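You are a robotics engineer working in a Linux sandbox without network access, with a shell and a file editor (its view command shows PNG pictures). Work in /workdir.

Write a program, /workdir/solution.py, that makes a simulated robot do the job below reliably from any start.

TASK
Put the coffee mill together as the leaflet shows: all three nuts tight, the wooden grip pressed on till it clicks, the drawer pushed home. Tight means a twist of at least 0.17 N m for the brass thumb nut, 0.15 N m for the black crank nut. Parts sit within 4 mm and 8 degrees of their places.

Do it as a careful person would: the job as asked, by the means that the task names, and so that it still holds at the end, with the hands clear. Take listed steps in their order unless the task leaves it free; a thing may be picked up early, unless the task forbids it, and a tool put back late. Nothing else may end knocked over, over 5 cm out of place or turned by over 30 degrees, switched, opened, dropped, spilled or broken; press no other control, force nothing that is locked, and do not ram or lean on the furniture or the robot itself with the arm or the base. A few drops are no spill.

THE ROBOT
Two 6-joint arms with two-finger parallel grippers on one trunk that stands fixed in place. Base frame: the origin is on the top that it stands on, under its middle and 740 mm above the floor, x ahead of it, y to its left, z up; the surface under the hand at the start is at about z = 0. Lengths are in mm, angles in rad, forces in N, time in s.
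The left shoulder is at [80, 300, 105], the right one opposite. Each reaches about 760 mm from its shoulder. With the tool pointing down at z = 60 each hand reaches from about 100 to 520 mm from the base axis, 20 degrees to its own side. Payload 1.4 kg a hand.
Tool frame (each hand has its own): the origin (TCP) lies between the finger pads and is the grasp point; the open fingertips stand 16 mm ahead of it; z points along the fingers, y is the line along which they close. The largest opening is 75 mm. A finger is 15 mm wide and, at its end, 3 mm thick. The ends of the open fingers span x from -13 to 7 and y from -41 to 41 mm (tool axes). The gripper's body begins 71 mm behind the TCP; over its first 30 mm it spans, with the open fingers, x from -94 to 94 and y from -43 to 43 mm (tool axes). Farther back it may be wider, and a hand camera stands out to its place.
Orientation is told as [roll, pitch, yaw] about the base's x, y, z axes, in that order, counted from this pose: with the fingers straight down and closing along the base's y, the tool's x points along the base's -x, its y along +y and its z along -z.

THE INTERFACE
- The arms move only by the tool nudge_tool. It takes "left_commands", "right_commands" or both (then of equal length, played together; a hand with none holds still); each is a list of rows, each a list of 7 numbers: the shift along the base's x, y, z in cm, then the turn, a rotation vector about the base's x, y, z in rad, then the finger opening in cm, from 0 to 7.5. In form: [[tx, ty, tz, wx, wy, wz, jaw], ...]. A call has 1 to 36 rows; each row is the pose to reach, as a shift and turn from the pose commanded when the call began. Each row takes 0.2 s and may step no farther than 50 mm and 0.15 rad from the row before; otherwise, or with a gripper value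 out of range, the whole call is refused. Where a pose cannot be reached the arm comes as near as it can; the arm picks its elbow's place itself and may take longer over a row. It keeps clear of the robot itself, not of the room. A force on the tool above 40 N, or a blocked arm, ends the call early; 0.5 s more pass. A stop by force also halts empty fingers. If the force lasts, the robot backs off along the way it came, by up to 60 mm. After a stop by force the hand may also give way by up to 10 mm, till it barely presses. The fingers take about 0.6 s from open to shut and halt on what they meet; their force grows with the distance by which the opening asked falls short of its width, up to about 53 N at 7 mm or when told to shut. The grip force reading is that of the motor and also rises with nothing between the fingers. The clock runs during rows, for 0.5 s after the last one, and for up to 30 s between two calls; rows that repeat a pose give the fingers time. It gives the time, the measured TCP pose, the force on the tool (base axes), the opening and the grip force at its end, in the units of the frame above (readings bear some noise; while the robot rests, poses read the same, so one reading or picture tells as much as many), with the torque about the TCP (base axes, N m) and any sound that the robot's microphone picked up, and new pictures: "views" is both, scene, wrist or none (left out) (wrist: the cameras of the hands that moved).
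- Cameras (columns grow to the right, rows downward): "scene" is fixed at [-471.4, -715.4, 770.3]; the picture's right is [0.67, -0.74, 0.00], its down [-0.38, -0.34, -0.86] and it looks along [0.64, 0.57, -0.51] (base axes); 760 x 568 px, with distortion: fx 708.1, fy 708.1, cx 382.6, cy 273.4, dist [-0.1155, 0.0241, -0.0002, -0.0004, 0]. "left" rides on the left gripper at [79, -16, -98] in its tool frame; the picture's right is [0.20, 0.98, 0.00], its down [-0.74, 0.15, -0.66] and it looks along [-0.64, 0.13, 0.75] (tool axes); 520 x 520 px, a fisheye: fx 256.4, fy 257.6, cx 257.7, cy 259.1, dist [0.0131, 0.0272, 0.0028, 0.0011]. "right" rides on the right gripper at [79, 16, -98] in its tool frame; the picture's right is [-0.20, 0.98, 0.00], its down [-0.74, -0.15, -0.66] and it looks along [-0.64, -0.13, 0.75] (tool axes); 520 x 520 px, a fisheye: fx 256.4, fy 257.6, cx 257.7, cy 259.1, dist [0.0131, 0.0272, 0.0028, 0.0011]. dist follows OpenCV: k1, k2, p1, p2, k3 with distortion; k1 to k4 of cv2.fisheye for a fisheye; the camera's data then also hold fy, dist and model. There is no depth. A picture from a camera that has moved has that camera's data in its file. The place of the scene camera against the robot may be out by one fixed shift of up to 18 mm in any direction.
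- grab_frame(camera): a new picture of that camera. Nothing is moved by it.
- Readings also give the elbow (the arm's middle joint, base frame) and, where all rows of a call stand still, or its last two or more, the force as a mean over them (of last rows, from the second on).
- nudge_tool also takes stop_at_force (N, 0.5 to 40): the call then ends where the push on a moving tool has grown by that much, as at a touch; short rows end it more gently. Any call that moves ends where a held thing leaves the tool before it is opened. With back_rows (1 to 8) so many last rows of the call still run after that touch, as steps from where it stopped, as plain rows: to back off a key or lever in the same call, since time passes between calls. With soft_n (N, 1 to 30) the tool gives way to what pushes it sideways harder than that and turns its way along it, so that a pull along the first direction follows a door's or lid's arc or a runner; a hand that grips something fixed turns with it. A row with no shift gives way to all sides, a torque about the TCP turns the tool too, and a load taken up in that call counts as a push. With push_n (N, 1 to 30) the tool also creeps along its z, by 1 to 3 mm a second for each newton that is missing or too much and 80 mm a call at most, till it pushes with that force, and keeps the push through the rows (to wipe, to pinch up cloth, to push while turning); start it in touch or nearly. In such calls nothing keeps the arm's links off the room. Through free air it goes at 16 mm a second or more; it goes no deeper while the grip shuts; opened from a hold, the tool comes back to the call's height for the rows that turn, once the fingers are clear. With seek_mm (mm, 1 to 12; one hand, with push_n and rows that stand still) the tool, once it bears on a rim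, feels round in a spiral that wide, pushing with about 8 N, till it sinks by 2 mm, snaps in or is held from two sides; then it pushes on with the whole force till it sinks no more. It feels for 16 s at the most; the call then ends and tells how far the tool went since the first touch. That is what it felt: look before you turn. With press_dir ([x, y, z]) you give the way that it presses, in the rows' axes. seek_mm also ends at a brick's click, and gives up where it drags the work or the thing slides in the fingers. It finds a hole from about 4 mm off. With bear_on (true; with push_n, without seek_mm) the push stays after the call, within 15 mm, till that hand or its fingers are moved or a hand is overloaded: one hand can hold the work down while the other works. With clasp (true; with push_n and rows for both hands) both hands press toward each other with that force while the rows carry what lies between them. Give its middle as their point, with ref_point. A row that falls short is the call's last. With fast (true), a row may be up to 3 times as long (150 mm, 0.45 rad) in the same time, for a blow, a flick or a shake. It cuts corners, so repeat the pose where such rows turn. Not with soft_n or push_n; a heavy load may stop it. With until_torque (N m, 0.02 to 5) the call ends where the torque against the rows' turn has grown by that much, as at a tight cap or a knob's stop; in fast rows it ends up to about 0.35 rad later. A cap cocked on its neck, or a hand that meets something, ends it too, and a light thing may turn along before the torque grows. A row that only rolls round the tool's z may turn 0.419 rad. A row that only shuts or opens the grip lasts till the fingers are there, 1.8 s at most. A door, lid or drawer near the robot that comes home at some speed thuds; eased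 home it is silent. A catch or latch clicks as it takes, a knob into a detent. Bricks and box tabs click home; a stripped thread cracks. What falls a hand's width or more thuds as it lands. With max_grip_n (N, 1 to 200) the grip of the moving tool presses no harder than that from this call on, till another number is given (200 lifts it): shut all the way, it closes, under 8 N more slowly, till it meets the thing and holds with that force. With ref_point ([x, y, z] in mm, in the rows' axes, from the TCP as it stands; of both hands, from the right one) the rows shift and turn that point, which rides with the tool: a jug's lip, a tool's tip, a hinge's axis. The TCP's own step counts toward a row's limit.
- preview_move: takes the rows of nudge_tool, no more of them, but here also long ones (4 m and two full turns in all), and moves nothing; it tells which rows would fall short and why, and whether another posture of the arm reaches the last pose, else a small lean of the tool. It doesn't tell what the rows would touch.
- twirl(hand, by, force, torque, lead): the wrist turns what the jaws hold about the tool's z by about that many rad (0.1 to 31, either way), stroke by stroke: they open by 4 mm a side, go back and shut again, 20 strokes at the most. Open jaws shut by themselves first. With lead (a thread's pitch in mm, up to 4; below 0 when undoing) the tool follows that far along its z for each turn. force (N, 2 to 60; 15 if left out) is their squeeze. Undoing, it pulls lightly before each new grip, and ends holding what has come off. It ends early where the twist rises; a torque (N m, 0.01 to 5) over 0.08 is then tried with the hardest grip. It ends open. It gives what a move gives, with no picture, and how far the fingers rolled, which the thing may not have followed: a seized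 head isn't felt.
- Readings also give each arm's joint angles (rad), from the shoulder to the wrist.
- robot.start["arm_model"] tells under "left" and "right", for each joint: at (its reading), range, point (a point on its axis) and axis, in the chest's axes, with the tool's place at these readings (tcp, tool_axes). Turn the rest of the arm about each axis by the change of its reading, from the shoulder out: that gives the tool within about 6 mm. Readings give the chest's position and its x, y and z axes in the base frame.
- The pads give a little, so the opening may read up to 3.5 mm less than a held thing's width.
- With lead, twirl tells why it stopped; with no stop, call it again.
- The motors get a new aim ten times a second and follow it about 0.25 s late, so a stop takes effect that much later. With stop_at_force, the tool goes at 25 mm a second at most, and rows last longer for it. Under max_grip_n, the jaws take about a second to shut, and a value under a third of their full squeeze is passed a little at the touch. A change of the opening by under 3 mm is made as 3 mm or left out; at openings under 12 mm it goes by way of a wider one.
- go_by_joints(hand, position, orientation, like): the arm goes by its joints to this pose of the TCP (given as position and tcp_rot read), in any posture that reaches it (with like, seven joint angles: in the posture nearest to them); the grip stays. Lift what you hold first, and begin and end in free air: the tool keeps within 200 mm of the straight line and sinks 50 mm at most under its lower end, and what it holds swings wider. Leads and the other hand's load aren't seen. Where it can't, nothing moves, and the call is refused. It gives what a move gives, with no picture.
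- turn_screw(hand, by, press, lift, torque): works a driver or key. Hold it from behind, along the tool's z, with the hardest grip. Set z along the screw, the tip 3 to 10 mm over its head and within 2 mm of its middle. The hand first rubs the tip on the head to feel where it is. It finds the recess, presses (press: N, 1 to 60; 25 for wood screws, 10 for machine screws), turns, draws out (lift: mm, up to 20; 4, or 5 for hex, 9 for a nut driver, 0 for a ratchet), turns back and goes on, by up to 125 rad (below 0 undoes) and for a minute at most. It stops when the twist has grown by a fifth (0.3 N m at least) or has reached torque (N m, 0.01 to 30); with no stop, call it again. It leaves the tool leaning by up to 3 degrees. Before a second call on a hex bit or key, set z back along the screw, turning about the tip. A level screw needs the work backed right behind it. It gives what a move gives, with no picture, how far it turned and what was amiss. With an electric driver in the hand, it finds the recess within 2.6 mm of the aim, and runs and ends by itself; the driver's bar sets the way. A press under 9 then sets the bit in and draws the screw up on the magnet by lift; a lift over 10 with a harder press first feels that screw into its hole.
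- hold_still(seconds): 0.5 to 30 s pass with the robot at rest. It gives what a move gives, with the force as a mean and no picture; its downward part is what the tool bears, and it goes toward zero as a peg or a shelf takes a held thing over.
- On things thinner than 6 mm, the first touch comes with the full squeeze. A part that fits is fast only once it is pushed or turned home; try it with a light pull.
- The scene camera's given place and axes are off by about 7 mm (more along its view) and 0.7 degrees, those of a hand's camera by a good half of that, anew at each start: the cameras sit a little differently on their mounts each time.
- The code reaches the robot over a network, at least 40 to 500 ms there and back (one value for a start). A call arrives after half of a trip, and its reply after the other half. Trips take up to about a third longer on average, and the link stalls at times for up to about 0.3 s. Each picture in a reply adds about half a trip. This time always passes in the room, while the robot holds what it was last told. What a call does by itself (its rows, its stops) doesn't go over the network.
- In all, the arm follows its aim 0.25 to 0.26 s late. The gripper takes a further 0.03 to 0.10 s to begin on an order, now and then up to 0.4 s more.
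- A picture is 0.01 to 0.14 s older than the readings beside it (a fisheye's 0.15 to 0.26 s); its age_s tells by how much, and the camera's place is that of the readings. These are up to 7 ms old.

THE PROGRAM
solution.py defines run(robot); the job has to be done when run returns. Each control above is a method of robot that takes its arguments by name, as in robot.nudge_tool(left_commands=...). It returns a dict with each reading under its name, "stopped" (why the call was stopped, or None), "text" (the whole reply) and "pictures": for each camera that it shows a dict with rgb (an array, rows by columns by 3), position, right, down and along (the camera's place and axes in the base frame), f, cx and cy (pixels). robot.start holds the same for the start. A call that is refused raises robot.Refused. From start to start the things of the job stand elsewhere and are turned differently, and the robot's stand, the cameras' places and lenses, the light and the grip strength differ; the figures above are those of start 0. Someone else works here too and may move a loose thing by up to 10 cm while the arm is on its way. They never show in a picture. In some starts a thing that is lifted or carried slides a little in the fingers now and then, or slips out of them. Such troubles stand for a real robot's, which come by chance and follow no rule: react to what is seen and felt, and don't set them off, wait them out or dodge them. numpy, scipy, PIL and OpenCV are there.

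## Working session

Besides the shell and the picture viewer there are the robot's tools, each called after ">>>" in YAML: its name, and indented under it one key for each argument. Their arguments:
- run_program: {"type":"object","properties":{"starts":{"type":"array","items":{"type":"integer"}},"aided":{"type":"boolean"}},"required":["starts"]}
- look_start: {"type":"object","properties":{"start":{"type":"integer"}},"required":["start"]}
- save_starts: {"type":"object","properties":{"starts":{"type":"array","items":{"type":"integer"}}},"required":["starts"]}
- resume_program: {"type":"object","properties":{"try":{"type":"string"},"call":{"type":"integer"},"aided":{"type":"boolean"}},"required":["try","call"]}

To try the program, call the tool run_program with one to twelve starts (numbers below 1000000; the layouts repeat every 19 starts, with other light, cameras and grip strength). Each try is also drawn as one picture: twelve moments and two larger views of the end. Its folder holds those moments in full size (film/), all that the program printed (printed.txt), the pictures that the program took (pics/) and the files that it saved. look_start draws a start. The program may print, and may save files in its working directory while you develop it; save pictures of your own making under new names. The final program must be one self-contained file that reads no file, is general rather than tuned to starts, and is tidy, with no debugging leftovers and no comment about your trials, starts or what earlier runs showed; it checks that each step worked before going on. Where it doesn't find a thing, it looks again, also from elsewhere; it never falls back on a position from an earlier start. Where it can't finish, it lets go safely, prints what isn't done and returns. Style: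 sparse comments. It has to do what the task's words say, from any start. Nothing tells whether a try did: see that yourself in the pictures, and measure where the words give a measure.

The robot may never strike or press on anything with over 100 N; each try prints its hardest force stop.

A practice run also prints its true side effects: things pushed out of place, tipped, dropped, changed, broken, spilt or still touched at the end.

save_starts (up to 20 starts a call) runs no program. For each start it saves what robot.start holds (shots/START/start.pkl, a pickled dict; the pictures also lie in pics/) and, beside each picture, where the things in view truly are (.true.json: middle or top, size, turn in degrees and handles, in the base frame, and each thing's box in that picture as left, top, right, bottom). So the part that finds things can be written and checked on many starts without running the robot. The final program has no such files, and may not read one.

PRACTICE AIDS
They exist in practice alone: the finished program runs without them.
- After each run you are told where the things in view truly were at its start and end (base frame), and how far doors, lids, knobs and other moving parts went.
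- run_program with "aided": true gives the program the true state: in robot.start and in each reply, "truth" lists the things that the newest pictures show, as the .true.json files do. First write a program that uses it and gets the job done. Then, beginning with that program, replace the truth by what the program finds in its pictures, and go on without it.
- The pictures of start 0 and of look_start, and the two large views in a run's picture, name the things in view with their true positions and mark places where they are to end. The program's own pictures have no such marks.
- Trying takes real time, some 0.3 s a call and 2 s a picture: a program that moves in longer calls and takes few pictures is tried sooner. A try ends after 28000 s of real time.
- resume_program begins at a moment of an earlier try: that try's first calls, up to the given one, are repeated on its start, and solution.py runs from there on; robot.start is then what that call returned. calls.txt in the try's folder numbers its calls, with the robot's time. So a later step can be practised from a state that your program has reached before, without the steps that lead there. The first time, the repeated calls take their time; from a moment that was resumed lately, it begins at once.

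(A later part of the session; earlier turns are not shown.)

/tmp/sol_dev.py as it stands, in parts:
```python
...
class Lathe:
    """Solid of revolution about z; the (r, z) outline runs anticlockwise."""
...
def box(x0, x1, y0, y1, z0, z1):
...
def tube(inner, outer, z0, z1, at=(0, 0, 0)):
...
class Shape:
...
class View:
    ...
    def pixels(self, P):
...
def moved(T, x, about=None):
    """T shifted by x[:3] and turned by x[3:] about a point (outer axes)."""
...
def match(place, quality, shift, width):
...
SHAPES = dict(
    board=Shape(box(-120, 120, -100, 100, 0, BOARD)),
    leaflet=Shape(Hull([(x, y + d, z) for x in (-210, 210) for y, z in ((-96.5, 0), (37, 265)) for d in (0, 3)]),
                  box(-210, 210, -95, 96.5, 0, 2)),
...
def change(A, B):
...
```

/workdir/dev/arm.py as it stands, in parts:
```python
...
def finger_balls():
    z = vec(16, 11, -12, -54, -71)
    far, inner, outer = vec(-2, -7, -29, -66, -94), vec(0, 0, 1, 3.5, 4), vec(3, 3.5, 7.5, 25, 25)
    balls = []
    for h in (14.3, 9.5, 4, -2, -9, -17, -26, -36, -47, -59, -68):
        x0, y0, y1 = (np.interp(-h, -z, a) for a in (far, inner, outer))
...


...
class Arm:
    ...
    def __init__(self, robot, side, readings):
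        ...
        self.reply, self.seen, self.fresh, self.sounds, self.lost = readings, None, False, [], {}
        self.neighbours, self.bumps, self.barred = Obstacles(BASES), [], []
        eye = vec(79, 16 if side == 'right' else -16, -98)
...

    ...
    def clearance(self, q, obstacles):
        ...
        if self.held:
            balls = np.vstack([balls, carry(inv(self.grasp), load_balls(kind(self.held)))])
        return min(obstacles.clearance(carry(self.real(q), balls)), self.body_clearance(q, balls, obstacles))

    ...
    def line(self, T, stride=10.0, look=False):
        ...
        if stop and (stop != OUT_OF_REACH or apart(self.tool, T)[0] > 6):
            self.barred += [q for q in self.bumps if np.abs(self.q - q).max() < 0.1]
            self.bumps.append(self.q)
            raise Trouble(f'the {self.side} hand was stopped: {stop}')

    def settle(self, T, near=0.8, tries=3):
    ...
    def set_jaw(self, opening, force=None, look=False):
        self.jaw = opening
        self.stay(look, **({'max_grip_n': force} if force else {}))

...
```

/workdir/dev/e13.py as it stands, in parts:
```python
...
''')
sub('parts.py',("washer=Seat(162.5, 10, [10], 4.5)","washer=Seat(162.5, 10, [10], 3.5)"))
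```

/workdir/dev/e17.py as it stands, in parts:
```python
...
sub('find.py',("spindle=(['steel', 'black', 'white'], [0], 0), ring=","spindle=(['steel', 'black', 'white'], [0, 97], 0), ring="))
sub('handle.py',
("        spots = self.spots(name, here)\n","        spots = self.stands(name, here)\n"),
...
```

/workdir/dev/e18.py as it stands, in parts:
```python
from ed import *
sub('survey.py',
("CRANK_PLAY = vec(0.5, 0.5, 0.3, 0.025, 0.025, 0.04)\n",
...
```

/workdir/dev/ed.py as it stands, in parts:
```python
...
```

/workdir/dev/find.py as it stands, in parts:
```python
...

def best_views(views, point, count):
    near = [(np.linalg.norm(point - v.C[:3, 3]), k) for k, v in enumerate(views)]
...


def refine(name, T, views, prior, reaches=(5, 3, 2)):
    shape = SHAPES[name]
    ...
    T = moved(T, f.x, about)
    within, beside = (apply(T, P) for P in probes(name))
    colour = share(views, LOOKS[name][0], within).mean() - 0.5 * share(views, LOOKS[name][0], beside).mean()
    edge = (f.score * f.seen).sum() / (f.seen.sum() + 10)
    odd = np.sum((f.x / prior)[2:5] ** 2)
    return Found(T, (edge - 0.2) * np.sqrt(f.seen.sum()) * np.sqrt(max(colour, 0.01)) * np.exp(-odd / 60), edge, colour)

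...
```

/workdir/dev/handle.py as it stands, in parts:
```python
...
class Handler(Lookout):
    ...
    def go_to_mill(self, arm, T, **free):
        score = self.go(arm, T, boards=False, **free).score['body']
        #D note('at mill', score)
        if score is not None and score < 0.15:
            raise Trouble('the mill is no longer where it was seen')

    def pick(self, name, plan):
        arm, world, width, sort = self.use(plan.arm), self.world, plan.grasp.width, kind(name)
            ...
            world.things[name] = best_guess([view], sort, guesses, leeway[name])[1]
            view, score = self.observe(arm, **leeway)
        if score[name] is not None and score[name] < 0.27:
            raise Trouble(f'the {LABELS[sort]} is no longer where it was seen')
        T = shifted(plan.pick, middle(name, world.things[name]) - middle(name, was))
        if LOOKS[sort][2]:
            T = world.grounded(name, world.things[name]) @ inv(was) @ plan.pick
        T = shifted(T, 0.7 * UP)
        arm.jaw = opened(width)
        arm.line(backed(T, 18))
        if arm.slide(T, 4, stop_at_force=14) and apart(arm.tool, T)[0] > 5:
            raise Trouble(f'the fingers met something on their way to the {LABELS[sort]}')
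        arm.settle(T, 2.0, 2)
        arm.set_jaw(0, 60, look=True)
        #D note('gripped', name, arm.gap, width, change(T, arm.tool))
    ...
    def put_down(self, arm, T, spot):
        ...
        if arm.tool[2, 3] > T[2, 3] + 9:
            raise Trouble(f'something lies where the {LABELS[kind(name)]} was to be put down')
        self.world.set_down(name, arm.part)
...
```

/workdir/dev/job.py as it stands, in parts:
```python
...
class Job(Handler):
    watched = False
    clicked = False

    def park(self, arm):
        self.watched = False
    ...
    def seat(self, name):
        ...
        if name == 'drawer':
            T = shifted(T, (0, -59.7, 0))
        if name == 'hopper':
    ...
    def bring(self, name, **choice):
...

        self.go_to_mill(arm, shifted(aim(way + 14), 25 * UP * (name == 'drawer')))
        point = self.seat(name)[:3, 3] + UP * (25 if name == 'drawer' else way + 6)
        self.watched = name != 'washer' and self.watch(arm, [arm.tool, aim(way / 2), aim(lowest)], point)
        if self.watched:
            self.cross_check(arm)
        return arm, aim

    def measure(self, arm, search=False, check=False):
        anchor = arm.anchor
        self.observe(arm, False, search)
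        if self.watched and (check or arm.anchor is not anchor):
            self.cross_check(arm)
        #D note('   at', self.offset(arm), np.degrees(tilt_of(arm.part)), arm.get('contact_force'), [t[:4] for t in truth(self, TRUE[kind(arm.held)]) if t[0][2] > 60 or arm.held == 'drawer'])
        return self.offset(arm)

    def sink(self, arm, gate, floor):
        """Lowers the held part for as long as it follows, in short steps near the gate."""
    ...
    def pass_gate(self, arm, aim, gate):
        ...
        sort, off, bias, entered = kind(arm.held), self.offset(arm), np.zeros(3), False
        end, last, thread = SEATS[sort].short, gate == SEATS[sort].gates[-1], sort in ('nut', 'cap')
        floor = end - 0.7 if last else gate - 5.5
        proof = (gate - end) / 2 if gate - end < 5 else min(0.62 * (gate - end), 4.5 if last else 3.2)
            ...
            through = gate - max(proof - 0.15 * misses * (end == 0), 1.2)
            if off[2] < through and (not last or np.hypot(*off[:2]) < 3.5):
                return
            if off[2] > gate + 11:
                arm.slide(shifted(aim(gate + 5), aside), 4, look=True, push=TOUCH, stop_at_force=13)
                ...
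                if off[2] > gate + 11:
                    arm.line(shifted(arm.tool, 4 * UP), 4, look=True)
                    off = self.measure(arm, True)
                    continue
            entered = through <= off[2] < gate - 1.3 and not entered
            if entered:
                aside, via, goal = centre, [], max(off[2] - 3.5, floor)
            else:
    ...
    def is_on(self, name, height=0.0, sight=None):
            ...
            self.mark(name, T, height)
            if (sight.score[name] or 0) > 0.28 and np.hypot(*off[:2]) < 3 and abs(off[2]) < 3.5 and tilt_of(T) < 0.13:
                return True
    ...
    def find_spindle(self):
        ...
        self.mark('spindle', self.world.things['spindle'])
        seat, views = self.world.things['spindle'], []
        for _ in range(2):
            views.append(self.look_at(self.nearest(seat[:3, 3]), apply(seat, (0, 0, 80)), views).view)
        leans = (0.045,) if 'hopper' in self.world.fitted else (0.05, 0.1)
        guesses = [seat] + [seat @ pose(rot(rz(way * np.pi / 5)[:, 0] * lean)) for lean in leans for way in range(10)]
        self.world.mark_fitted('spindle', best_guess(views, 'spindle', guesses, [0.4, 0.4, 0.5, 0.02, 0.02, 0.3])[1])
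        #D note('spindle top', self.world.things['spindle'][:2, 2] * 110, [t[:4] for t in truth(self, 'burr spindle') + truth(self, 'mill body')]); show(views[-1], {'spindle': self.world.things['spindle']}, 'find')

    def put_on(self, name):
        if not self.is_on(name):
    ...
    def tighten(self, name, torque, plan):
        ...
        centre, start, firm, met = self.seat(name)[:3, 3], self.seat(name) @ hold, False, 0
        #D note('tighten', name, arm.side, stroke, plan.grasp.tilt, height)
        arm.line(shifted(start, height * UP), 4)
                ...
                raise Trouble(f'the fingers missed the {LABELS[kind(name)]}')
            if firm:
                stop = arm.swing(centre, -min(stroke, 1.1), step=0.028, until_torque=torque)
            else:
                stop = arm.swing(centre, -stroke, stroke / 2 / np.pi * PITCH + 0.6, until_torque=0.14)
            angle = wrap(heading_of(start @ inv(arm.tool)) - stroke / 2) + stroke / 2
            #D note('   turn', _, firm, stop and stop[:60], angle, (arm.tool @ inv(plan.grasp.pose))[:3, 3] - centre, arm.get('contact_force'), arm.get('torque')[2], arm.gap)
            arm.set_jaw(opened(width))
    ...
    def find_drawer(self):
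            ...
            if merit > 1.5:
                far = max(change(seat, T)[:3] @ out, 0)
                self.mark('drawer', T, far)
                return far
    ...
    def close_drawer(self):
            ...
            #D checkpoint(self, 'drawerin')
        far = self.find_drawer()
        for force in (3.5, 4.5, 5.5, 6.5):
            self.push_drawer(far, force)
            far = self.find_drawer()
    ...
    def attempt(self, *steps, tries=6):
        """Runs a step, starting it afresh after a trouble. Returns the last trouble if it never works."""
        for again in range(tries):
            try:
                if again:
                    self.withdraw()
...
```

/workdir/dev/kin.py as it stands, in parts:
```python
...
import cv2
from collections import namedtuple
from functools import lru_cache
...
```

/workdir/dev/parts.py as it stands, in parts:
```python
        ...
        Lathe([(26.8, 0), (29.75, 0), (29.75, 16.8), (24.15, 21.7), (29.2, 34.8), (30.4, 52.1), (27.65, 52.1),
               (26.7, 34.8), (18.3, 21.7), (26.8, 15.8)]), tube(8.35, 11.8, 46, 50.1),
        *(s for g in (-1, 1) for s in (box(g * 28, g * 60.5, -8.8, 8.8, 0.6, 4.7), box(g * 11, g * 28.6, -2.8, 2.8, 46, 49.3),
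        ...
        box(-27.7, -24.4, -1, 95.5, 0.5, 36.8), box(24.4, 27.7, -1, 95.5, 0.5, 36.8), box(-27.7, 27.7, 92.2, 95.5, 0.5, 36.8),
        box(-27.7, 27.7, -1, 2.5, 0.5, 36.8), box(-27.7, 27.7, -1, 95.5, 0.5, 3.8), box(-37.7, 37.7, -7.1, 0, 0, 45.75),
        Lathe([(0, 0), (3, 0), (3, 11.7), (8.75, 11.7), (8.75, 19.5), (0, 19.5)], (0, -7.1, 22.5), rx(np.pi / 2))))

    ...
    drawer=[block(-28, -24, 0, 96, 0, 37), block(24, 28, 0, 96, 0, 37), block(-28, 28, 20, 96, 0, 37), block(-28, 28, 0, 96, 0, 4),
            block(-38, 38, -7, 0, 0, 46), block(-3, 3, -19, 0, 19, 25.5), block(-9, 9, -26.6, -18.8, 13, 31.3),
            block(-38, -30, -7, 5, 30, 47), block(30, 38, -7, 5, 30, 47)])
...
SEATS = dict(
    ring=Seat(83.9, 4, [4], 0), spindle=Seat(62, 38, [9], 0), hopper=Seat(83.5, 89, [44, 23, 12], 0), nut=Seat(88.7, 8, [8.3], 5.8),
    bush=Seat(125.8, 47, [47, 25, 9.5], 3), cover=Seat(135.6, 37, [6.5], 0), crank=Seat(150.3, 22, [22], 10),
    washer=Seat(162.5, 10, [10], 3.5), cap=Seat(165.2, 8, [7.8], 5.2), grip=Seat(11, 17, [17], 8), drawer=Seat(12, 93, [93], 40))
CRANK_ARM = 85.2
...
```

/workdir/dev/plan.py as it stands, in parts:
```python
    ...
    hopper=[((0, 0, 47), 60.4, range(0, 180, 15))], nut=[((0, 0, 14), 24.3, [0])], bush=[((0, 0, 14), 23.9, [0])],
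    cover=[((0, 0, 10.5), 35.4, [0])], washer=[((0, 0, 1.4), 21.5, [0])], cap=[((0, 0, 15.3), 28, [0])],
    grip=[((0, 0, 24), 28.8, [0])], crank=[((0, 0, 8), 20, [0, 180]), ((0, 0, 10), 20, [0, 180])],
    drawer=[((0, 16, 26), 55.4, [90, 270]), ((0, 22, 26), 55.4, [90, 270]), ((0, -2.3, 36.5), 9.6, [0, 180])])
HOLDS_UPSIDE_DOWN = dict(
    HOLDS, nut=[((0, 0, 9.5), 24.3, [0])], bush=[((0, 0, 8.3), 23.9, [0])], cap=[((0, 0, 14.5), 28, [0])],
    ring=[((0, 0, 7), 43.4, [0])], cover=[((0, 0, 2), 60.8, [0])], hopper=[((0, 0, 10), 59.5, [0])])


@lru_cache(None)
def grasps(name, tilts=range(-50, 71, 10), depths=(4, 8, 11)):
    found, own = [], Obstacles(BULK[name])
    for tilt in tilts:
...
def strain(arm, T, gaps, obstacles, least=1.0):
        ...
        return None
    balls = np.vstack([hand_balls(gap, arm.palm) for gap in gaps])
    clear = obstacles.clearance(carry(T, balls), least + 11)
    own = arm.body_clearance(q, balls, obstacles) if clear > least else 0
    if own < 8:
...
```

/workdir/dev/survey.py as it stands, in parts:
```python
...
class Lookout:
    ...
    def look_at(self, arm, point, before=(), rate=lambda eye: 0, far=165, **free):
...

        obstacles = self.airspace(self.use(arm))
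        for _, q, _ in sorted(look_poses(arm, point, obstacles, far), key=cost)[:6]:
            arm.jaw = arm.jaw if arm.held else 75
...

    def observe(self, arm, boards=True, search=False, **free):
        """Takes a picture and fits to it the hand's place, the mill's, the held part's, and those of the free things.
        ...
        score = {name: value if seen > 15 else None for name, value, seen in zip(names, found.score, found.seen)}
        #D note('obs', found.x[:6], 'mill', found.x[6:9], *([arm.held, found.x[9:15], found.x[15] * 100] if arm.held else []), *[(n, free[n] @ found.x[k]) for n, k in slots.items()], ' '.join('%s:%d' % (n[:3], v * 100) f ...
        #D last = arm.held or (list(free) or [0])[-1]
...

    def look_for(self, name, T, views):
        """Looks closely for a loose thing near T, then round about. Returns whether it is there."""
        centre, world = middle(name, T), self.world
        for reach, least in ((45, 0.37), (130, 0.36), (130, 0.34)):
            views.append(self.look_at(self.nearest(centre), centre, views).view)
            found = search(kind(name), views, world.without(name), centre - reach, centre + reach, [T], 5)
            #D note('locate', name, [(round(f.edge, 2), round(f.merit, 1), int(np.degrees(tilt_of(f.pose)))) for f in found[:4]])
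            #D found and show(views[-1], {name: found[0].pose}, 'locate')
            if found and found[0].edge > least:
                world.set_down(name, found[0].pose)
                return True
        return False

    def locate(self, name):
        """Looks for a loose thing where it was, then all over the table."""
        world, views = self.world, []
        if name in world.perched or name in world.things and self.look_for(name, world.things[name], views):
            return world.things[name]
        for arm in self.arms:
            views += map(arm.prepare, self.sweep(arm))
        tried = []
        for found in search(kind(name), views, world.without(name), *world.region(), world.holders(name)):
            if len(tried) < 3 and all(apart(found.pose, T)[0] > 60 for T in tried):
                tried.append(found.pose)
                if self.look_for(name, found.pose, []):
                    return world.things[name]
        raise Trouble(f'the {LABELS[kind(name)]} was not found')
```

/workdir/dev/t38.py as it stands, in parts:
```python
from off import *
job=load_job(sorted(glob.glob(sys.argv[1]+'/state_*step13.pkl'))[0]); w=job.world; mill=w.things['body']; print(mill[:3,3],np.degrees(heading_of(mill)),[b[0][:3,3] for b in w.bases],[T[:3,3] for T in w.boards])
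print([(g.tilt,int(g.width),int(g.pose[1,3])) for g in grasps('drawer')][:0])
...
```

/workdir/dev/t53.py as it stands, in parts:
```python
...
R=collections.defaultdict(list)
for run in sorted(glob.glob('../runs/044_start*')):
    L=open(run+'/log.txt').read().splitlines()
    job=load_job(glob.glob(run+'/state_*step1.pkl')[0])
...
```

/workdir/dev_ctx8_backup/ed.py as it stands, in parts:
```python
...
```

```bash
cd /workdir/dev; OBS=1 ./lg 044_start133 220 82 118 | cut -c1-200 | grep -v "obs \[" ; d=$(ls -d ../runs/044_start133*/); ls $d | grep "^o00[89].*png\|^o01[01].*png"; python mont.py 0.7 4 $(ls $d/o008[2-9]*.png $d/o01[01]*locate*.png | head -8)
```

```text
[82] put down spindle [-0.1 0.26 0.74][0.3 0.5 0.1] 80.32
[87] locate spindle [(0.32 1.40 95) (0.32 1.30 95) (0.32 1.30 95) (0.32 1.30 95)]
[88] locate spindle [(0.19 -0 0) (0.19 -0.10 1) (0.13 -0.50 0) (0.13 -0.50 80)]
[89] locate spindle [(0.27 0.40 97) (0.26 0.30 0) (0.17 -0.20 96) (0.17 -0.20 99)]
[109] locate spindle [(0.19 -0.10 98) (0.19 -0.10 98) (0.19 -0.10 98) (0.19 -0.10 98)]
[110] locate spindle [(0.23 0.20 87) (0.22 0.10 91) (0.18 -0.20 2) (0.18 -0.20 98)]
[111] locate spindle [(0.22 0.20 4) (0.22 0.10 91) (0.18 -0.20 100) (0.14 -0.40 10)]
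[112] locate spindle [(0.27 0.60 2) (0.26 0.40 3) (0.25 0.40 2) (0.23 0.30 98)]
[113] locate spindle [(0.19 -0.10 2) (0.16 -0.50 2) (0.16 -0.50 97) (0.14 -0.60 4)]
[114] locate spindle [(0.13 -0.60 96) (0.10 -0.90 96) (0.10 -0.90 0) (0.09 -0.90 96)]
[115] locate spindle [(0.22 0.20 97) (0.17 -0.30 98) (0.16 -0.50 95) (0.09 -0.60 4)]
[116] locate spindle [(0.17 -0.20 1) (0.17 -0.30 98) (0.16 -0.40 96) (0.12 -0.70 96)]
[117] locate spindle [(0.24 0.10 97) (0.18 -0.20 95) (0.18 -0.30 96) (0.15 -0.40 97)]
[117] TROUBLE the spindle was not found
[117] ---- checkpoint trouble
o0080_obs_spindle.png
o0087_locate_spindle.png
o0088_locate_spindle.png
o0089_locate_spindle.png
o0109_locate_spindle.png
o0110_locate_spindle.png
o0111_locate_spindle.png
o0112_locate_spindle.png
o0113_locate_spindle.png
o0114_locate_spindle.png
o0115_locate_spindle.png
o0116_locate_spindle.png
o0117_locate_spindle.png
```

View /tmp/a.png

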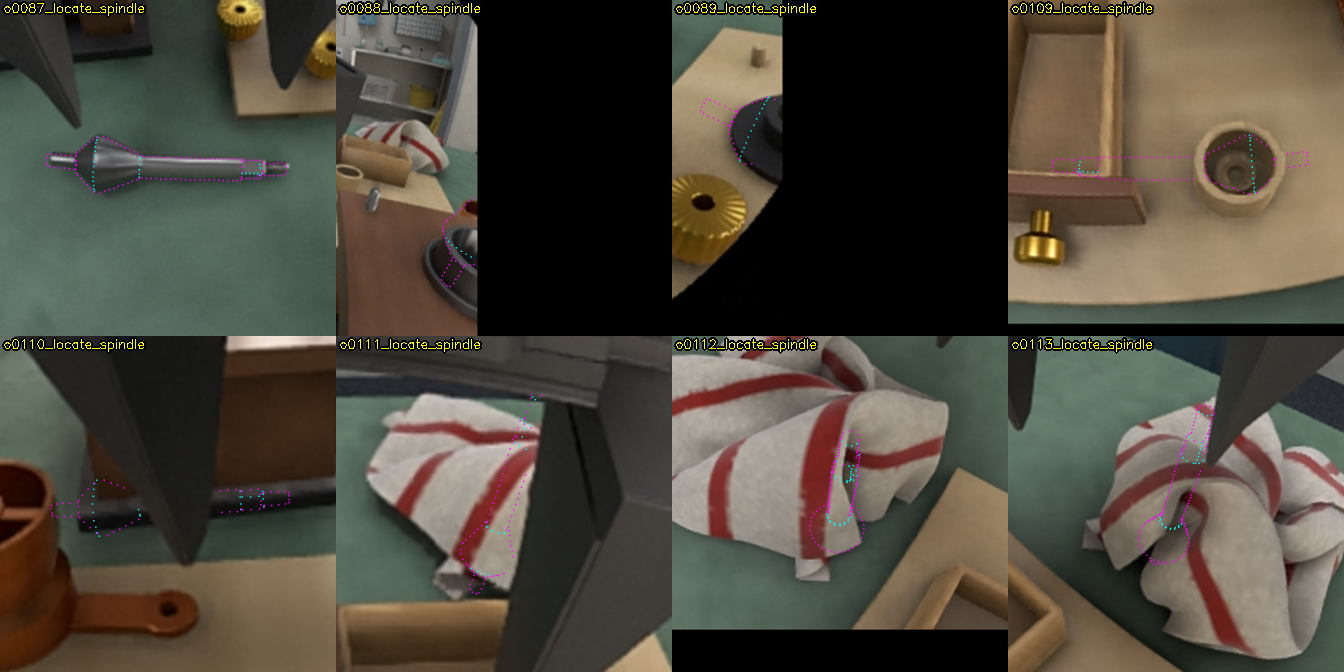

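```bash
cd /workdir/dev; cat > t54.py <<'EOF'
from rp import *
run=glob.glob('../runs/044_start133')[0]
job=load_job(glob.glob(run+'/state_0071*')[0]); w=job.world
V=[view_at(job,run,c,'locate') for c in (87,88,89)]
T=V[0].things['spindle']; c=middle('spindle',T)
ims=[]
for v in V:
    print(v.C[:3,3]-c, v.pixels(c), len(best_views([v],c,5)))
    f=refine('spindle',T,[v],w.leeway('spindle',T),(9,6,4,2)); print(f.edge,f.colour,change(T,f.pose))
    ims.append(draw(v,[(SHAPES['spindle'],f.pose)],c,75,520))
f=refine('spindle',T,V,w.leeway('spindle',T),(9,6,4,2)); print('all',f.edge,f.colour,change(T,f.pose), w.leeway('spindle',T))
mont(ims,3)
EOF
./py t54.py; OBS=1 ./lg 044_start133 220 83 89 | grep "obs \["
```

```text
[-66.54  -2.68 157.88] [265.03 181.8 ] 1
0.3202169187160433 0.7419127460814751 [ 0.21  0.06 -0.48 -0.01  0.   -0.  ]
[ 51.18 -41.6  158.52] [283.07 104.3 ] 1
0.24610955703339915 0.7442882863807122 [ 3.73 -3.25  0.66  0.01  0.01 -0.01]
[ -35.48 -114.1   111.45] [260.86  82.43] 1
0.35536103211223397 0.8195353924379352 [ 2.43 -2.84  0.71  0.01  0.01  0.  ]
all 0.22569498704459423 0.7455613773428639 [ 3.53 -2.41  0.34  0.02 -0.02 -0.02] [5.   5.   0.8  0.03 0.03 0.15]
[87] obs [-4.05 -1.98 -1.13][-0.6 -0.1 -0.5] mill [-1.76 1.05 -0.02] bod:53 boa:53 boa:58
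[88] obs [ 0.06 -2.62 -2.36][-0.4 -0.4 -0.4] mill [ 0.74 -1.23 0.01] rin:28 bod:57 boa:60 cup:57
[89] obs [-1.36 -0.02 1.57][ 0.1 -0.3 0.8] mill [ 1.38 1.22 -0.01] rin:46 bod:52 boa:66 boa:30 cup:51
```

View /tmp/a.png

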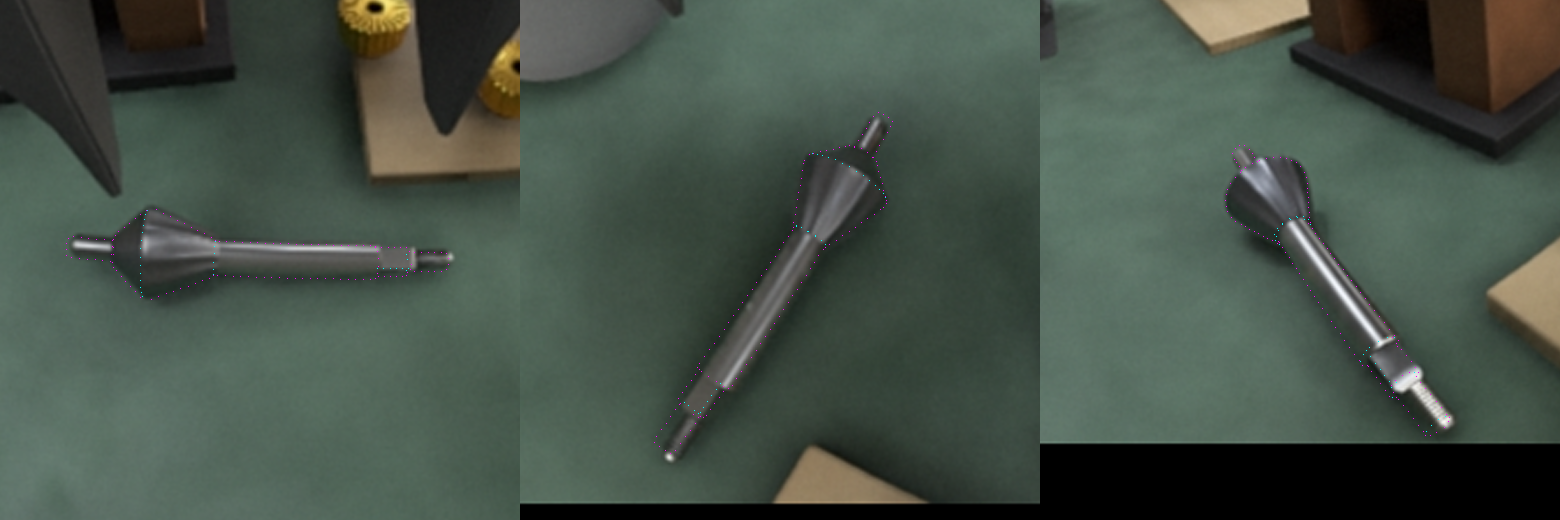

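```bash
cd /workdir/dev; cat > e19.py <<'EOF'
from ed import *
sub('arm.py',
("vec(-2, -7, -29, -66, -94)", "vec(-7.5, -7.5, -29, -66, -94)"),
("    balls = []\n    for h in", "    balls = [(x, y, h, 8) for x, h in ((-90.5, -57.5), (-77, -59.5)) for y in (10, 19)]\n    for h in"),
("self.neighbours, self.bumps, self.barred = Obstacles(BASES), [], []", "self.neighbours, self.barred, self.caution = Obstacles(BASES), [], 0"),
("""            balls = np.vstack([balls, carry(inv(self.grasp), load_balls(kind(self.held)))])
""", """            load = carry(inv(self.grasp), load_balls(kind(self.held)))
            slide = -self.real(q)[2, :3] * SHAPES[kind(self.held)].radius / 5
            balls = np.vstack([balls, load, load[::3] + [*slide, 0]])
"""),
("""            self.barred += [q for q in self.bumps if np.abs(self.q - q).max() < 0.1]
            self.bumps.append(self.q)
            raise Trouble(f'the {self.side} hand was stopped: {stop}')
""", """            raise self.bump(f'the {self.side} hand was stopped: {stop}')

    def bump(self, words):
        \"\"\"Makes the next plans keep away from this posture, and leave more room round the hand.\"\"\"
        self.barred.append(self.q)
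        self.caution = min(self.caution + 3, 6)
        return Trouble(words)
"""),
("""        self.jaw = opening
        self.stay(look""", """        if opening == 0 and self.order is None:
            self.order = self.q + self.lead
        self.jaw = opening
        self.stay(look"""))
sub('parts.py',
("tube(8.35, 11.8, 46, 50.1)", "tube(8.35, 11.8, 41.2, 50.1)"),
("box(-27.7, 27.7, -1, 2.5, 0.5, 36.8)", "box(-27.7, 27.7, -1, 4.2, 0.5, 36.8)"),
("""        Lathe([(0, 0), (3, 0), (3, 11.7), (8.75, 11.7), (8.75, 19.5), (0, 19.5)], (0, -7.1, 22.5), rx(np.pi / 2))))""", "        KNOB),\n    knob=Shape(KNOB))"),
("STUDS = ", "KNOB = Lathe([(0, 0), (3, 0), (3, 11.7), (8.75, 11.7), (8.75, 19.5), (0, 19.5)], (0, -7.1, 22.5), rx(np.pi / 2))\nSTUDS = "),
("block(-38, 38, -7, 0, 0, 46), block(-3, 3, -19, 0, 19, 25.5)", "block(-38, 38, -7, 0, 0, 46), block(-28, 28, 0, 4.2, 0, 37), block(-3, 3, -19, 0, 19, 26.5)"),
("spindle=Seat(62, 38, [9], 0), hopper=Seat(83.5, 89, [44, 23, 12], 0)", "spindle=Seat(62, 50, [9], 0), hopper=Seat(83.5, 89, [48, 23, 12], 0)"),
("[47, 25, 9.5], 3)", "[47, 25, 9.5], 4.9)"),
("washer=Seat(162.5, 10, [10], 3.5)", "washer=Seat(162.5, 10, [9.7], 5)"))
sub('plan.py',
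("washer=[((0, 0, 1.4), 21.5, [0])]", "washer=[((0, 0, 2.9), 21.5, [0])]"),
("((0, -2.3, 36.5), 9.6, [0, 180])", "((0, -1.45, 39), 11.3, [0, 180])"),
("hopper=[((0, 0, 10), 59.5, [0])])\n", "hopper=[((0, 0, 10), 59.5, [0])])\nOFF_THE_GROUND = Grasp(pose(hand_frame(0, 0), (0, 0, 17.3)), 21.5, 9, 0)\n"),
("found, own = [], Obstacles(BULK[name])", "found, own = [OFF_THE_GROUND] * (name == 'washer'), Obstacles(BULK[name])"),
("""for gap in gaps])
""", """for gap in gaps])
    balls[:, 3] += arm.caution * (balls[:, 2] < -30)
"""))
sub('find.py',
("""def refine(name""", """def colour_fit(name, views, T):
    within, beside = (share(views, LOOKS[name][0], apply(T, P)).mean() for P in probes(name))
    return within - 0.5 * beside


def allowance(name, views, T):
    \"\"\"What is added to the edge score of a long steel part, whose edges hardly show against the table.\"\"\"
    return 0.3 * max(colour_fit(name, views, T) - 0.4, 0) if name in ('spindle', 'crank') else 0


def refine(name"""),
("""    within, beside = (apply(T, P) for P in probes(name))
    colour = share(views, LOOKS[name][0], within).mean() - 0.5 * share(views, LOOKS[name][0], beside).mean()
    edge = (f.score * f.seen).sum() / (f.seen.sum() + 10)
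""", """    colour = colour_fit(name, views, T)
    edge = (f.score * f.seen).sum() / (f.seen.sum() + 10) + allowance(name, views, T)
"""),
("""def best_views(""", """def rest_of(name, T):
    return min(LOOKS[name][1], key=lambda tilt: abs(tilt - np.degrees(tilt_of(T))))


def best_views("""))
cut('survey.py', "        obstacles = self.airspace(self.use(arm))\n        for _, q, _ in sorted(look_poses(arm, point, obstacles, far)", "    def observe(", """        for arm in (arm, self.other(arm)):
            obstacles = self.airspace(self.use(arm))
            for _, q, _ in sorted(look_poses(arm, point, obstacles, far), key=cost)[:6]:
                arm.jaw = arm.jaw if arm.held else 75
                if arm.route(q, obstacles):
                    arm.travel(q, obstacles, look=True)
                    return self.observe(arm, **free)
        raise Trouble('no hand can look there')

""")
sub('survey.py',
("""        #D note('obs', found.x[:6]""", """        score.update({name: score[name] + allowance(name, [view], things[name]) for name in loose if score[name]})
        #D note('obs', found.x[:6]"""))
cut('survey.py', "    def look_for(", "    def locate(", """    def look_for(self, name, T, views):
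        \"\"\"Looks closely for a loose thing near T, then round about, till it is clear how it lies. Returns whether it is there.\"\"\"
        world, sort, hints, votes, reach = self.world, kind(name), [T], Counter(), 45

        def steep(eye):
            return 10 * max(unit(eye - centre)[2] - 0.78, 0) * (len(LOOKS[sort][1]) > 1)

        for least in (0.37, 0.36, 0.34):
            centre = middle(name, hints[0])
            views.append(self.look_at(self.nearest(centre), centre, views, steep).view)
            found = search(sort, views[-1:], world.without(name), centre - reach, centre + reach, hints, 5)
            #D found and show(views[-1], {name: found[0].pose}, 'locate')
            if not found or found[0].edge < least:
                #D note('locate', name, 'NOT SEEN', found[:1] and found[0].edge)
                reach = 45 if votes else 130
                continue
            there = middle(name, found[0].pose)
            ways = {rest_of(sort, f.pose): f for f in found[::-1] if np.linalg.norm(middle(name, f.pose) - there) < 20}
            votes.update({way: max(f.merit, 0) for way, f in ways.items()})
            first, *others = sorted(ways, key=votes.get, reverse=True)
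            #D note('locate', name, [(way, ways[way].edge, ways[way].merit, votes[way]) for way in (first, *others)], [t[:4] for t in truth(self, TRUE[sort])])
            hints, reach = [ways[way].pose for way in (first, *others)], 45
            world.set_down(name, hints[0])
            if all(votes[first] > 1.35 * votes[way] for way in others):
                break
        return bool(votes)

""")
sub('handle.py',
("""        T = shifted(plan.pick, middle(name, world.things[name]) - middle(name, was))
        if LOOKS[sort][2]:
            T = world.grounded(name, world.things[name]) @ inv(was) @ plan.pick
        T = shifted(T, 0.7 * UP)
        arm.jaw = opened(width)
        arm.line(backed(T, 18))
        if arm.slide(T, 4, stop_at_force=14) and apart(arm.tool, T)[0] > 5:
            raise Trouble(f'the fingers met something on their way to the {LABELS[sort]}')
        arm.settle(T, 2.0, 2)
""", """
        def target():
            T = shifted(plan.pick, middle(name, world.things[name]) - middle(name, was))
            if LOOKS[sort][2]:
                T = world.grounded(name, world.things[name]) @ inv(was) @ plan.pick
            return shifted(T, UP * (-1.3 if plan.grasp is OFF_THE_GROUND else 0.7))

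        T, arm.jaw = target(), opened(width)
        arm.line(backed(T, 18))
        if arm.slide(T, 4, look=sort == 'washer', stop_at_force=14) and apart(arm.tool, T)[0] > 5:
            raise arm.bump(f'the fingers met something on their way to the {LABELS[sort]}')
        if sort == 'washer':
            self.observe(arm, **leeway)
            arm.settle(target(), 1.1)
        else:
            arm.settle(T, 2.0, 2)
"""),
("""        self.observe(arm, **leeway)
        part = min(""", """        if LOOKS[sort][2] == 360 and plan.grasp.tilt is not None:
            held = world.things[name] @ plan.grasp.pose
            square = np.cross(held[:3, 1], arm.tool[:3, 1])
            world.things[name] = moved(world.things[name], np.r_[0, 0, 0, square], apply(arm.tool, PADS))
        self.observe(arm, **leeway)
        part = min("""),
("raise Trouble(f'something lies where", "raise arm.bump(f'something lies where"),
("""        score = self.go(arm, T, boards=False, **free).score['body']
        #D note('at mill', score)
        if score is not None and score < 0.15:
            raise Trouble('the mill is no longer where it was seen')
""", """        score = self.go(arm, T, boards=False, **free).score
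        #D note('at mill', score['body'])
        if score['body'] is not None and score['body'] < 0.15:
            raise Trouble('the mill is no longer where it was seen')
        return score
"""))
sub('job.py',
("    clicked = False\n", "    clicked = False\n    doubts = 0\n"),
("""        self.go_to_mill(arm, shifted(aim(way + 14), 25 * UP * (name == 'drawer')))
""", """        score = self.go_to_mill(arm, shifted(aim(way + 14), 25 * UP * (name == 'drawer')))
"""),
("""            self.cross_check(arm)
        return arm, aim
""", """            self.cross_check(arm)
        self.check_hold(arm, score)
        return arm, aim

    def check_hold(self, arm, score):
        \"\"\"Gives up a hold, twice in a step at most, if the part is not seen to sit in the fingers as it should.\"\"\"
        if (score[arm.held] or 1) < 0.28 and self.doubts < 2:
            score = self.observe(arm, False, True).score
            if (score[arm.held] or 1) < 0.28:
                self.doubts += 1
                raise Trouble(f'the {LABELS[kind(arm.held)]} sits badly in the fingers')
"""),
("""        self.observe(arm, False, search)
        if self.watched and (check or arm.anchor is not anchor):
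            self.cross_check(arm)
""", """        score = self.observe(arm, False, search).score
        if self.watched and (check or arm.anchor is not anchor):
            self.cross_check(arm)
        self.check_hold(arm, score)
"""),
("""        end, last, thread = SEATS[sort].short, gate == SEATS[sort].gates[-1], sort in ('nut', 'cap')
""", """        _, way, gates, end = SEATS[sort]
        last, thread, blocked = gate == gates[-1], sort in ('nut', 'cap'), 0
"""),
("(not last or np.hypot(*off[:2]) < 3.5):\n                return\n", """(not last or np.hypot(*off[:2]) < (6 if sort in LET_GO_EARLY else 3.5)):
                return
            if gate == gates[0] and off[2] < way and np.hypot(*(off - aside)[:2]) > 12:
                arm.line(shifted(arm.tool, (way + 8 - off[2]) * UP), 5)
                arm.line(shifted(aim(way + 8), aside), 5, look=True)
                off = self.measure(arm, True, True)
"""),
("""                    arm.line(shifted(arm.tool, 4 * UP), 4, look=True)
                    off = self.measure(arm, True)
                    continue
""", """                    arm.line(shifted(arm.tool, 4 * UP), 4, look=True)
                    off, blocked = self.measure(arm, True, True), blocked + 1
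                    if blocked > 4:
                        break
                    continue
"""),
("""            if (sight.score[name] or 0) > 0.28 and np.hypot""", """            seen = (sight.score[name] or 0) > 0.28 and (name != 'washer' or colour_fit(name, [sight.view], T) > 0.15)
            if seen and np.hypot"""),
("""        seat, views = self.world.things['spindle'], []
        for _ in range(2):
            views.append(self.look_at(self.nearest(seat[:3, 3]), apply(seat, (0, 0, 80)), views).view)
""", """        seat, views = self.world.things['spindle'], []
        top, near = apply(seat, (0, 0, 80)), self.nearest(seat[:3, 3])

        def alike(eye):
            return sum(8 * (unit((eye - top)[:2]) @ unit((view.C[:3, 3] - top)[:2])) ** 2 for view in views)

        for arm in (near, self.other(near)):
            views.append(self.look_at(arm, top, rate=alike).view)
"""),
("""        #D note('tighten', name""", """
        def pull():
            across = unit(arm.tool[:3, 1] * [1, 1, 0])
            return across * (across @ ((arm.tool @ inv(plan.grasp.pose))[:3, 3] - centre))

        #D note('tighten', name"""),
("""            if firm:
                stop = arm.swing(centre, -min(stroke, 1.1), step=0.028, until_torque=torque)
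            else:
                stop = arm.swing(centre, -stroke, stroke / 2 / np.pi * PITCH + 0.6, until_torque=0.14)
""", """            aside = pull()
            if firm:
                stop = arm.swing(centre + aside, -min(stroke, 1.1), step=0.028, until_torque=torque)
            else:
                stop = arm.swing(centre + aside, -stroke, stroke / 2 / np.pi * PITCH + 0.6, until_torque=0.14)
            aside = 0.4 * (aside + pull()) * (not stop)
            centre, start = centre + aside, shifted(start, aside)
"""),
("arm.get('torque')[2], arm.gap)", "arm.get('torque')[2], arm.gap, (centre - self.seat(name)[:3, 3])[:2])"),
("""                far = max(change(seat, T)[:3] @ out, 0)
""", """                if change(seat, T)[:3] @ out < 10:
                    guesses = [shifted(seat, out * far) for far in range(0, 10, 3)]
                    knob = best_guess(views[-1:], 'knob', guesses, np.r_[1 + np.abs(out), 0.01, 0.01, 0.01])
                    #D note('   knob', knob[0], change(seat, knob[1])[:3] @ self.axes('drawer'))
                    T = knob[1] if knob[0] > 1.5 else T
                far = max(change(seat, T)[:3] @ out, 0)
"""),
("""            far = self.find_drawer()
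            if far < 1.5:
""", """            before, far = far, self.find_drawer()
            if far < 1.5 or far < 5.5 and before - far < 1 and force > 5:
"""),
("""        for again in range(tries):
            try:
""", """        self.doubts = 0
        for again in range(tries):
            for arm in self.arms * (again % 4 == 0):
                arm.barred, arm.caution = [], 0
            try:
"""),
("tries=6", "tries=8"))
EOF
python e19.py; grep -n "import" kin.py; sed -i 's/^from collections import namedtuple/from collections import Counter, namedtuple/' kin.py; grep -n "^def unit" -A3 kin.py; grep -n "def hand_frame" -A4 *.py | head; cat t22.py; cat smoke.py | head -40
```

```text
1:import numpy as np
2:import cv2
3:from collections import namedtuple
4:from functools import lru_cache
5:from numpy.linalg import inv
6:from scipy.optimize import least_squares
7:from scipy.spatial import ConvexHull
8:from scipy.spatial.transform import Rotation
21:def unit(v):
22-    return v / np.linalg.norm(v)
23-
24-
kin.py:111:def hand_frame(yaw, tilt=0.0, roll=0.0):
kin.py-112-    return rz(yaw) @ ry(-tilt) @ DOWN @ rz(roll)
kin.py-113-
kin.py-114-
kin.py-115-def read_pose(r, side):
"""dry run of planning: for each layout and part, plans fetch (with simulated shifts)"""
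from t14 import *
class Done(Exception): pass
def dry(job,name):
    log=[]
    def locate(n): return job.world.things[n]
    def pick(n,plan): job.last=plan; return plan.arm
    def put_down(arm,T,spot):
        p=job.last; part=T@inv(p.grasp.pose); t=np.degrees(tilt_of(part)); rest=min(LOOKS[kind(name)][1][:3],key=lambda r:abs(r-t))
        if not LOOKS[kind(name)][2]: part=pose(tidy(name,part)[:3,:3]@ry(np.radians(rest-t)),part[:3,3])
        else: part=pose(rz(heading_of(part)),part[:3,3])
        job.world.things[name]=part; log.append('%s>%d(%d)@%s'%(arm.side[0],rest,t,spot[:2].astype(int)))
    def go(*a,**k): raise Done
    job.locate,job.pick,job.put_down,job.go_to_mill=locate,pick,put_down,go; job.find_crank=lambda:0
    t=time.time()
    try:
        {'crank':job.put_on_crank,'nut':lambda:job.start_nut(name),'cap':lambda:job.start_nut(name)}.get(kind(name),lambda:job.bring(name))()
    except Done: p=job.last; log.append('%s %.1f tilt %d/%d'%(p.arm.side[0],p.cost,np.degrees(np.arccos(-p.pick[2,2])),np.degrees(np.arccos(-p.place[2,2]))))
    except Trouble as e: log.append('FAIL '+str(e))
    return ' '.join(log)+' %.0fs'%(time.time()-t)
if __name__=='__main__':
  names=[a for a in sys.argv[1:] if not a.isdigit()] or ORDER
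  for L in map(int,filter(str.isdigit,sys.argv[1:])):
    for name in names:
        job=mill_world(L,ORDER[:ORDER.index(name)])
        if name=='drawer':
            job.push=lambda arm,T,out,far,*a:print('  mill pushed',arm.side,-out*far,np.degrees(np.arccos(-T[2,2]))) or 0; job.locate_mill=lambda *a:0; job.planner('drawer')(None) or job.make_room(); del job.push
        if name in job.world.things: print(L,name,dry(job,name),flush=True)
        if name=='drawer':
            job.use=lambda arm:arm
            try: job.push_drawer(50,1)
            except Trouble as e: print(L,'FAIL',e)
            except Done: pass
"""kinematic smoke test of the whole job with vision stubbed: ./py smoke.py LAYOUT [first step]"""
from t14 import *
import off, collections, traceback
L=int(sys.argv[1]); first=int(sys.argv[2]) if len(sys.argv)>2 else 1
job=mill_world(L,ORDER[:first-1]); w=job.world; w.home=w.things['body']; rnd=np.random.default_rng(0); S=dict(width=20,n=0,held=0)
def setpose(side,T,gap):
    job.readings.update({side+'_position':T[:3,3].copy(),side+'_tcp_rot':Rotation.from_matrix(T[:3,:3]@DOWN).as_euler('xyz'),side+'_finger_gap':gap,side+'_contact_force':[0,0,0],side+'_torque':[0,0,0]})
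for a in job.arms: setpose(a.side,forward(a.side,parked(a.side)),75)
class Sim:
    def nudge_tool(s,**kw):
        side='left' if 'left_commands' in kw else 'right'; rows=np.array(kw[side+'_commands']); S['n']+=1
        d=np.diff(np.vstack([np.zeros(7),rows]),axis=0); assert len(rows)<=36 and np.linalg.norm(d[:,:3],axis=1).max()<5.001
        r=rows[-1]; arm=job.arms[side=='left']; T0=S.get(side,read_pose(job.readings,side)); q=arm.q
        for r in rows:
            T=moved(T0,np.r_[r[:3]*10,r[3:6]]); qc=inverse(side,T); q=q if qc is None else np.clip(q,qc-JOINT_PLAY,qc+JOINT_PLAY)
        S[side]=T; T=forward(side,q)
        setpose(side,T,r[6]*10 or S['width']); stop=None
        if kw.get('until_torque') and rnd.random()<.5: stop='the torque grew'
        return dict(stopped=stop,text='',heard='snap',pictures={})
sim=Sim()
for a in job.arms: a.robot=sim
class V:
    def __init__(s,arm): s.C=arm.tool@arm.mount; s.screens=[]
def observe(arm,boards=True,search=False,**free):
    for n in free: w.things[n]
    return Sight(V(arm),collections.defaultdict(lambda:.6))
job.observe=observe; off.two_view_hold=lambda a,v:None
def look_for(name,T,views):
    job.look_at(job.nearest(T[:3,3]),middle(name,T)); t=np.degrees(tilt_of(T)); rest=min(LOOKS[kind(name)][1][:3],key=lambda r:abs(r-t))
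    if not LOOKS[kind(name)][2]: w.things[name]=pose(tidy(name,T)[:3,:3]@ry(np.radians(rest-t)),T[:3,3])
    elif t<15 and S.get('moved')==name: w.things[name]=pose(rz(heading_of(T)),T[:3,3])
    return True
job.look_for=look_for
def guess(views,name,guesses,play):
    if name=='drawer': S['dr']=S.get('dr',0)+1; return 9,guesses[10 if S['dr']==1 else 0]
    return 9,guesses[0]
off.best_guess=guess
for f in('pick','tighten'):
    def wrap_(name,*a,_f=getattr(job,f)):
        S['width']=a[-1].grasp.width; S['moved']=name; return _f(name,*a)
```

```bash
cd /workdir/dev; cat > t55.py <<'EOF'
from rp import *
for run in sorted(glob.glob('../runs/044_start*')):
    L=open(run+'/log.txt').read().splitlines()
    fs=glob.glob(run+'/state_*step13.pkl')
    if not fs: continue
    job=load_job(fs[0])
    for l in L:
        m=re.match(r'\[(\d+)\]\s+drawer ([\d.]+) \[([^\]]*)\]',l)
        if not m: continue
        off=list(map(float,m[3].split()))
        if off[2]>10: continue
        v=view_at(job,run,int(m[1]),'find'); job.world.put_mill(v.things['body']); v.screens=[(SHAPES['body'],inv(v.C)@v.things['body'])]
        seat,out=job.seat('drawer'),job.axes('drawer')[:,2]
        k=best_guess([v],'knob',[shifted(seat,out*f) for f in range(0,10,3)],np.r_[1+np.abs(out),.01,.01,.01])
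        P=[np.array(list(map(float,x.split()))) for x in re.findall(r'\(\[([^\]]*)\]',l)]
        print(run[-3:],m[1],m[2],off,'knob %.1f'%k[0],change(seat,k[1])[:3]@job.axes('drawer'),'true',len(P)==2 and round(np.hypot(*(P[0]-P[1])[:2])-24,1))
EOF
./py t55.py; (./py t22.py 0 1 2 3 4 5 6 7 8 9 > /tmp/p0.txt 2>&1 &) ; ./py t22.py 10 11 12 13 14 15 16 17 18 > /tmp/p1.txt 2>&1; sleep 20; grep -h "FAIL\|Error" /tmp/p0.txt /tmp/p1.txt; tail -1 /tmp/p0.txt
```

```text
144 625 3.49 [0.12, -1.42, 4.39] knob 2.4 [ 0.59 -0.33 -1.95] true 0.2
144 631 3.26 [0.2, -2.38, 3.77] knob 2.9 [ 0.87 -0.33 -1.89] true 0.1
144 637 2.95 [0.21, 0.08, 5.01] knob 2.3 [ 0.62 -0.35 -1.8 ] true 0.1
144 643 3.36 [0.66, -1.88, 3.88] knob 2.1 [ 0.85 -0.41 -1.87] true 0.2
145 728 4.62 [0.47, 1.38, 0.88] knob 1.5 [ 1.19  0.14 -1.71] true -0.7
146 705 3.10 [0.8, -0.39, 0.22] knob 1.7 [ 1.25  0.11 -1.69] true 0.1
148 709 6.23 [0.11, -1.27, 8.63] knob 1.9 [-0.26 -1.02  8.45] true 11.9
148 715 3.23 [-1.7, 2.6, -0.79] knob 1.4 [-0.38 -0.48 -2.41] true -0.2
150 746 2.60 [4.33, 2.04, 0.25] knob 1.1 [ 1.35 -0.32 -1.6 ] true 0.0
151 767 4.46 [-1.11, 2.03, -0.06] knob 1.7 [-1.15 -0.11 -0.86] true -0.8
Still running in the background as job /tmp/bash_jobs.1000/72f289b5388f (pid 18161).
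```

```bash
cd /workdir/dev; cat > e20.py <<'EOF'
from ed import *
sub('job.py', ("(0, -59.7, 0)", "(0, -58.2, 0)"), ("knob[0] > 1.5", "knob[0] > 1"))
sub('parts.py', ("drawer=Seat(12, 93, [93], 40)", "drawer=Seat(12, 94.5, [94.5], 41.5)"))
EOF
python e20.py; sleep 200; tail -2 /tmp/p0.txt /tmp/p1.txt;  grep -h "FAIL\|Error" /tmp/p0.txt /tmp/p1.txt
```

```text
5 bush FAIL no hand can bring the bush to its place 8s
15 bush FAIL no hand can bring the bush to its place 1s
16 bush FAIL no hand can bring the bush to its place 5stail: option used in invalid context -- 2
```

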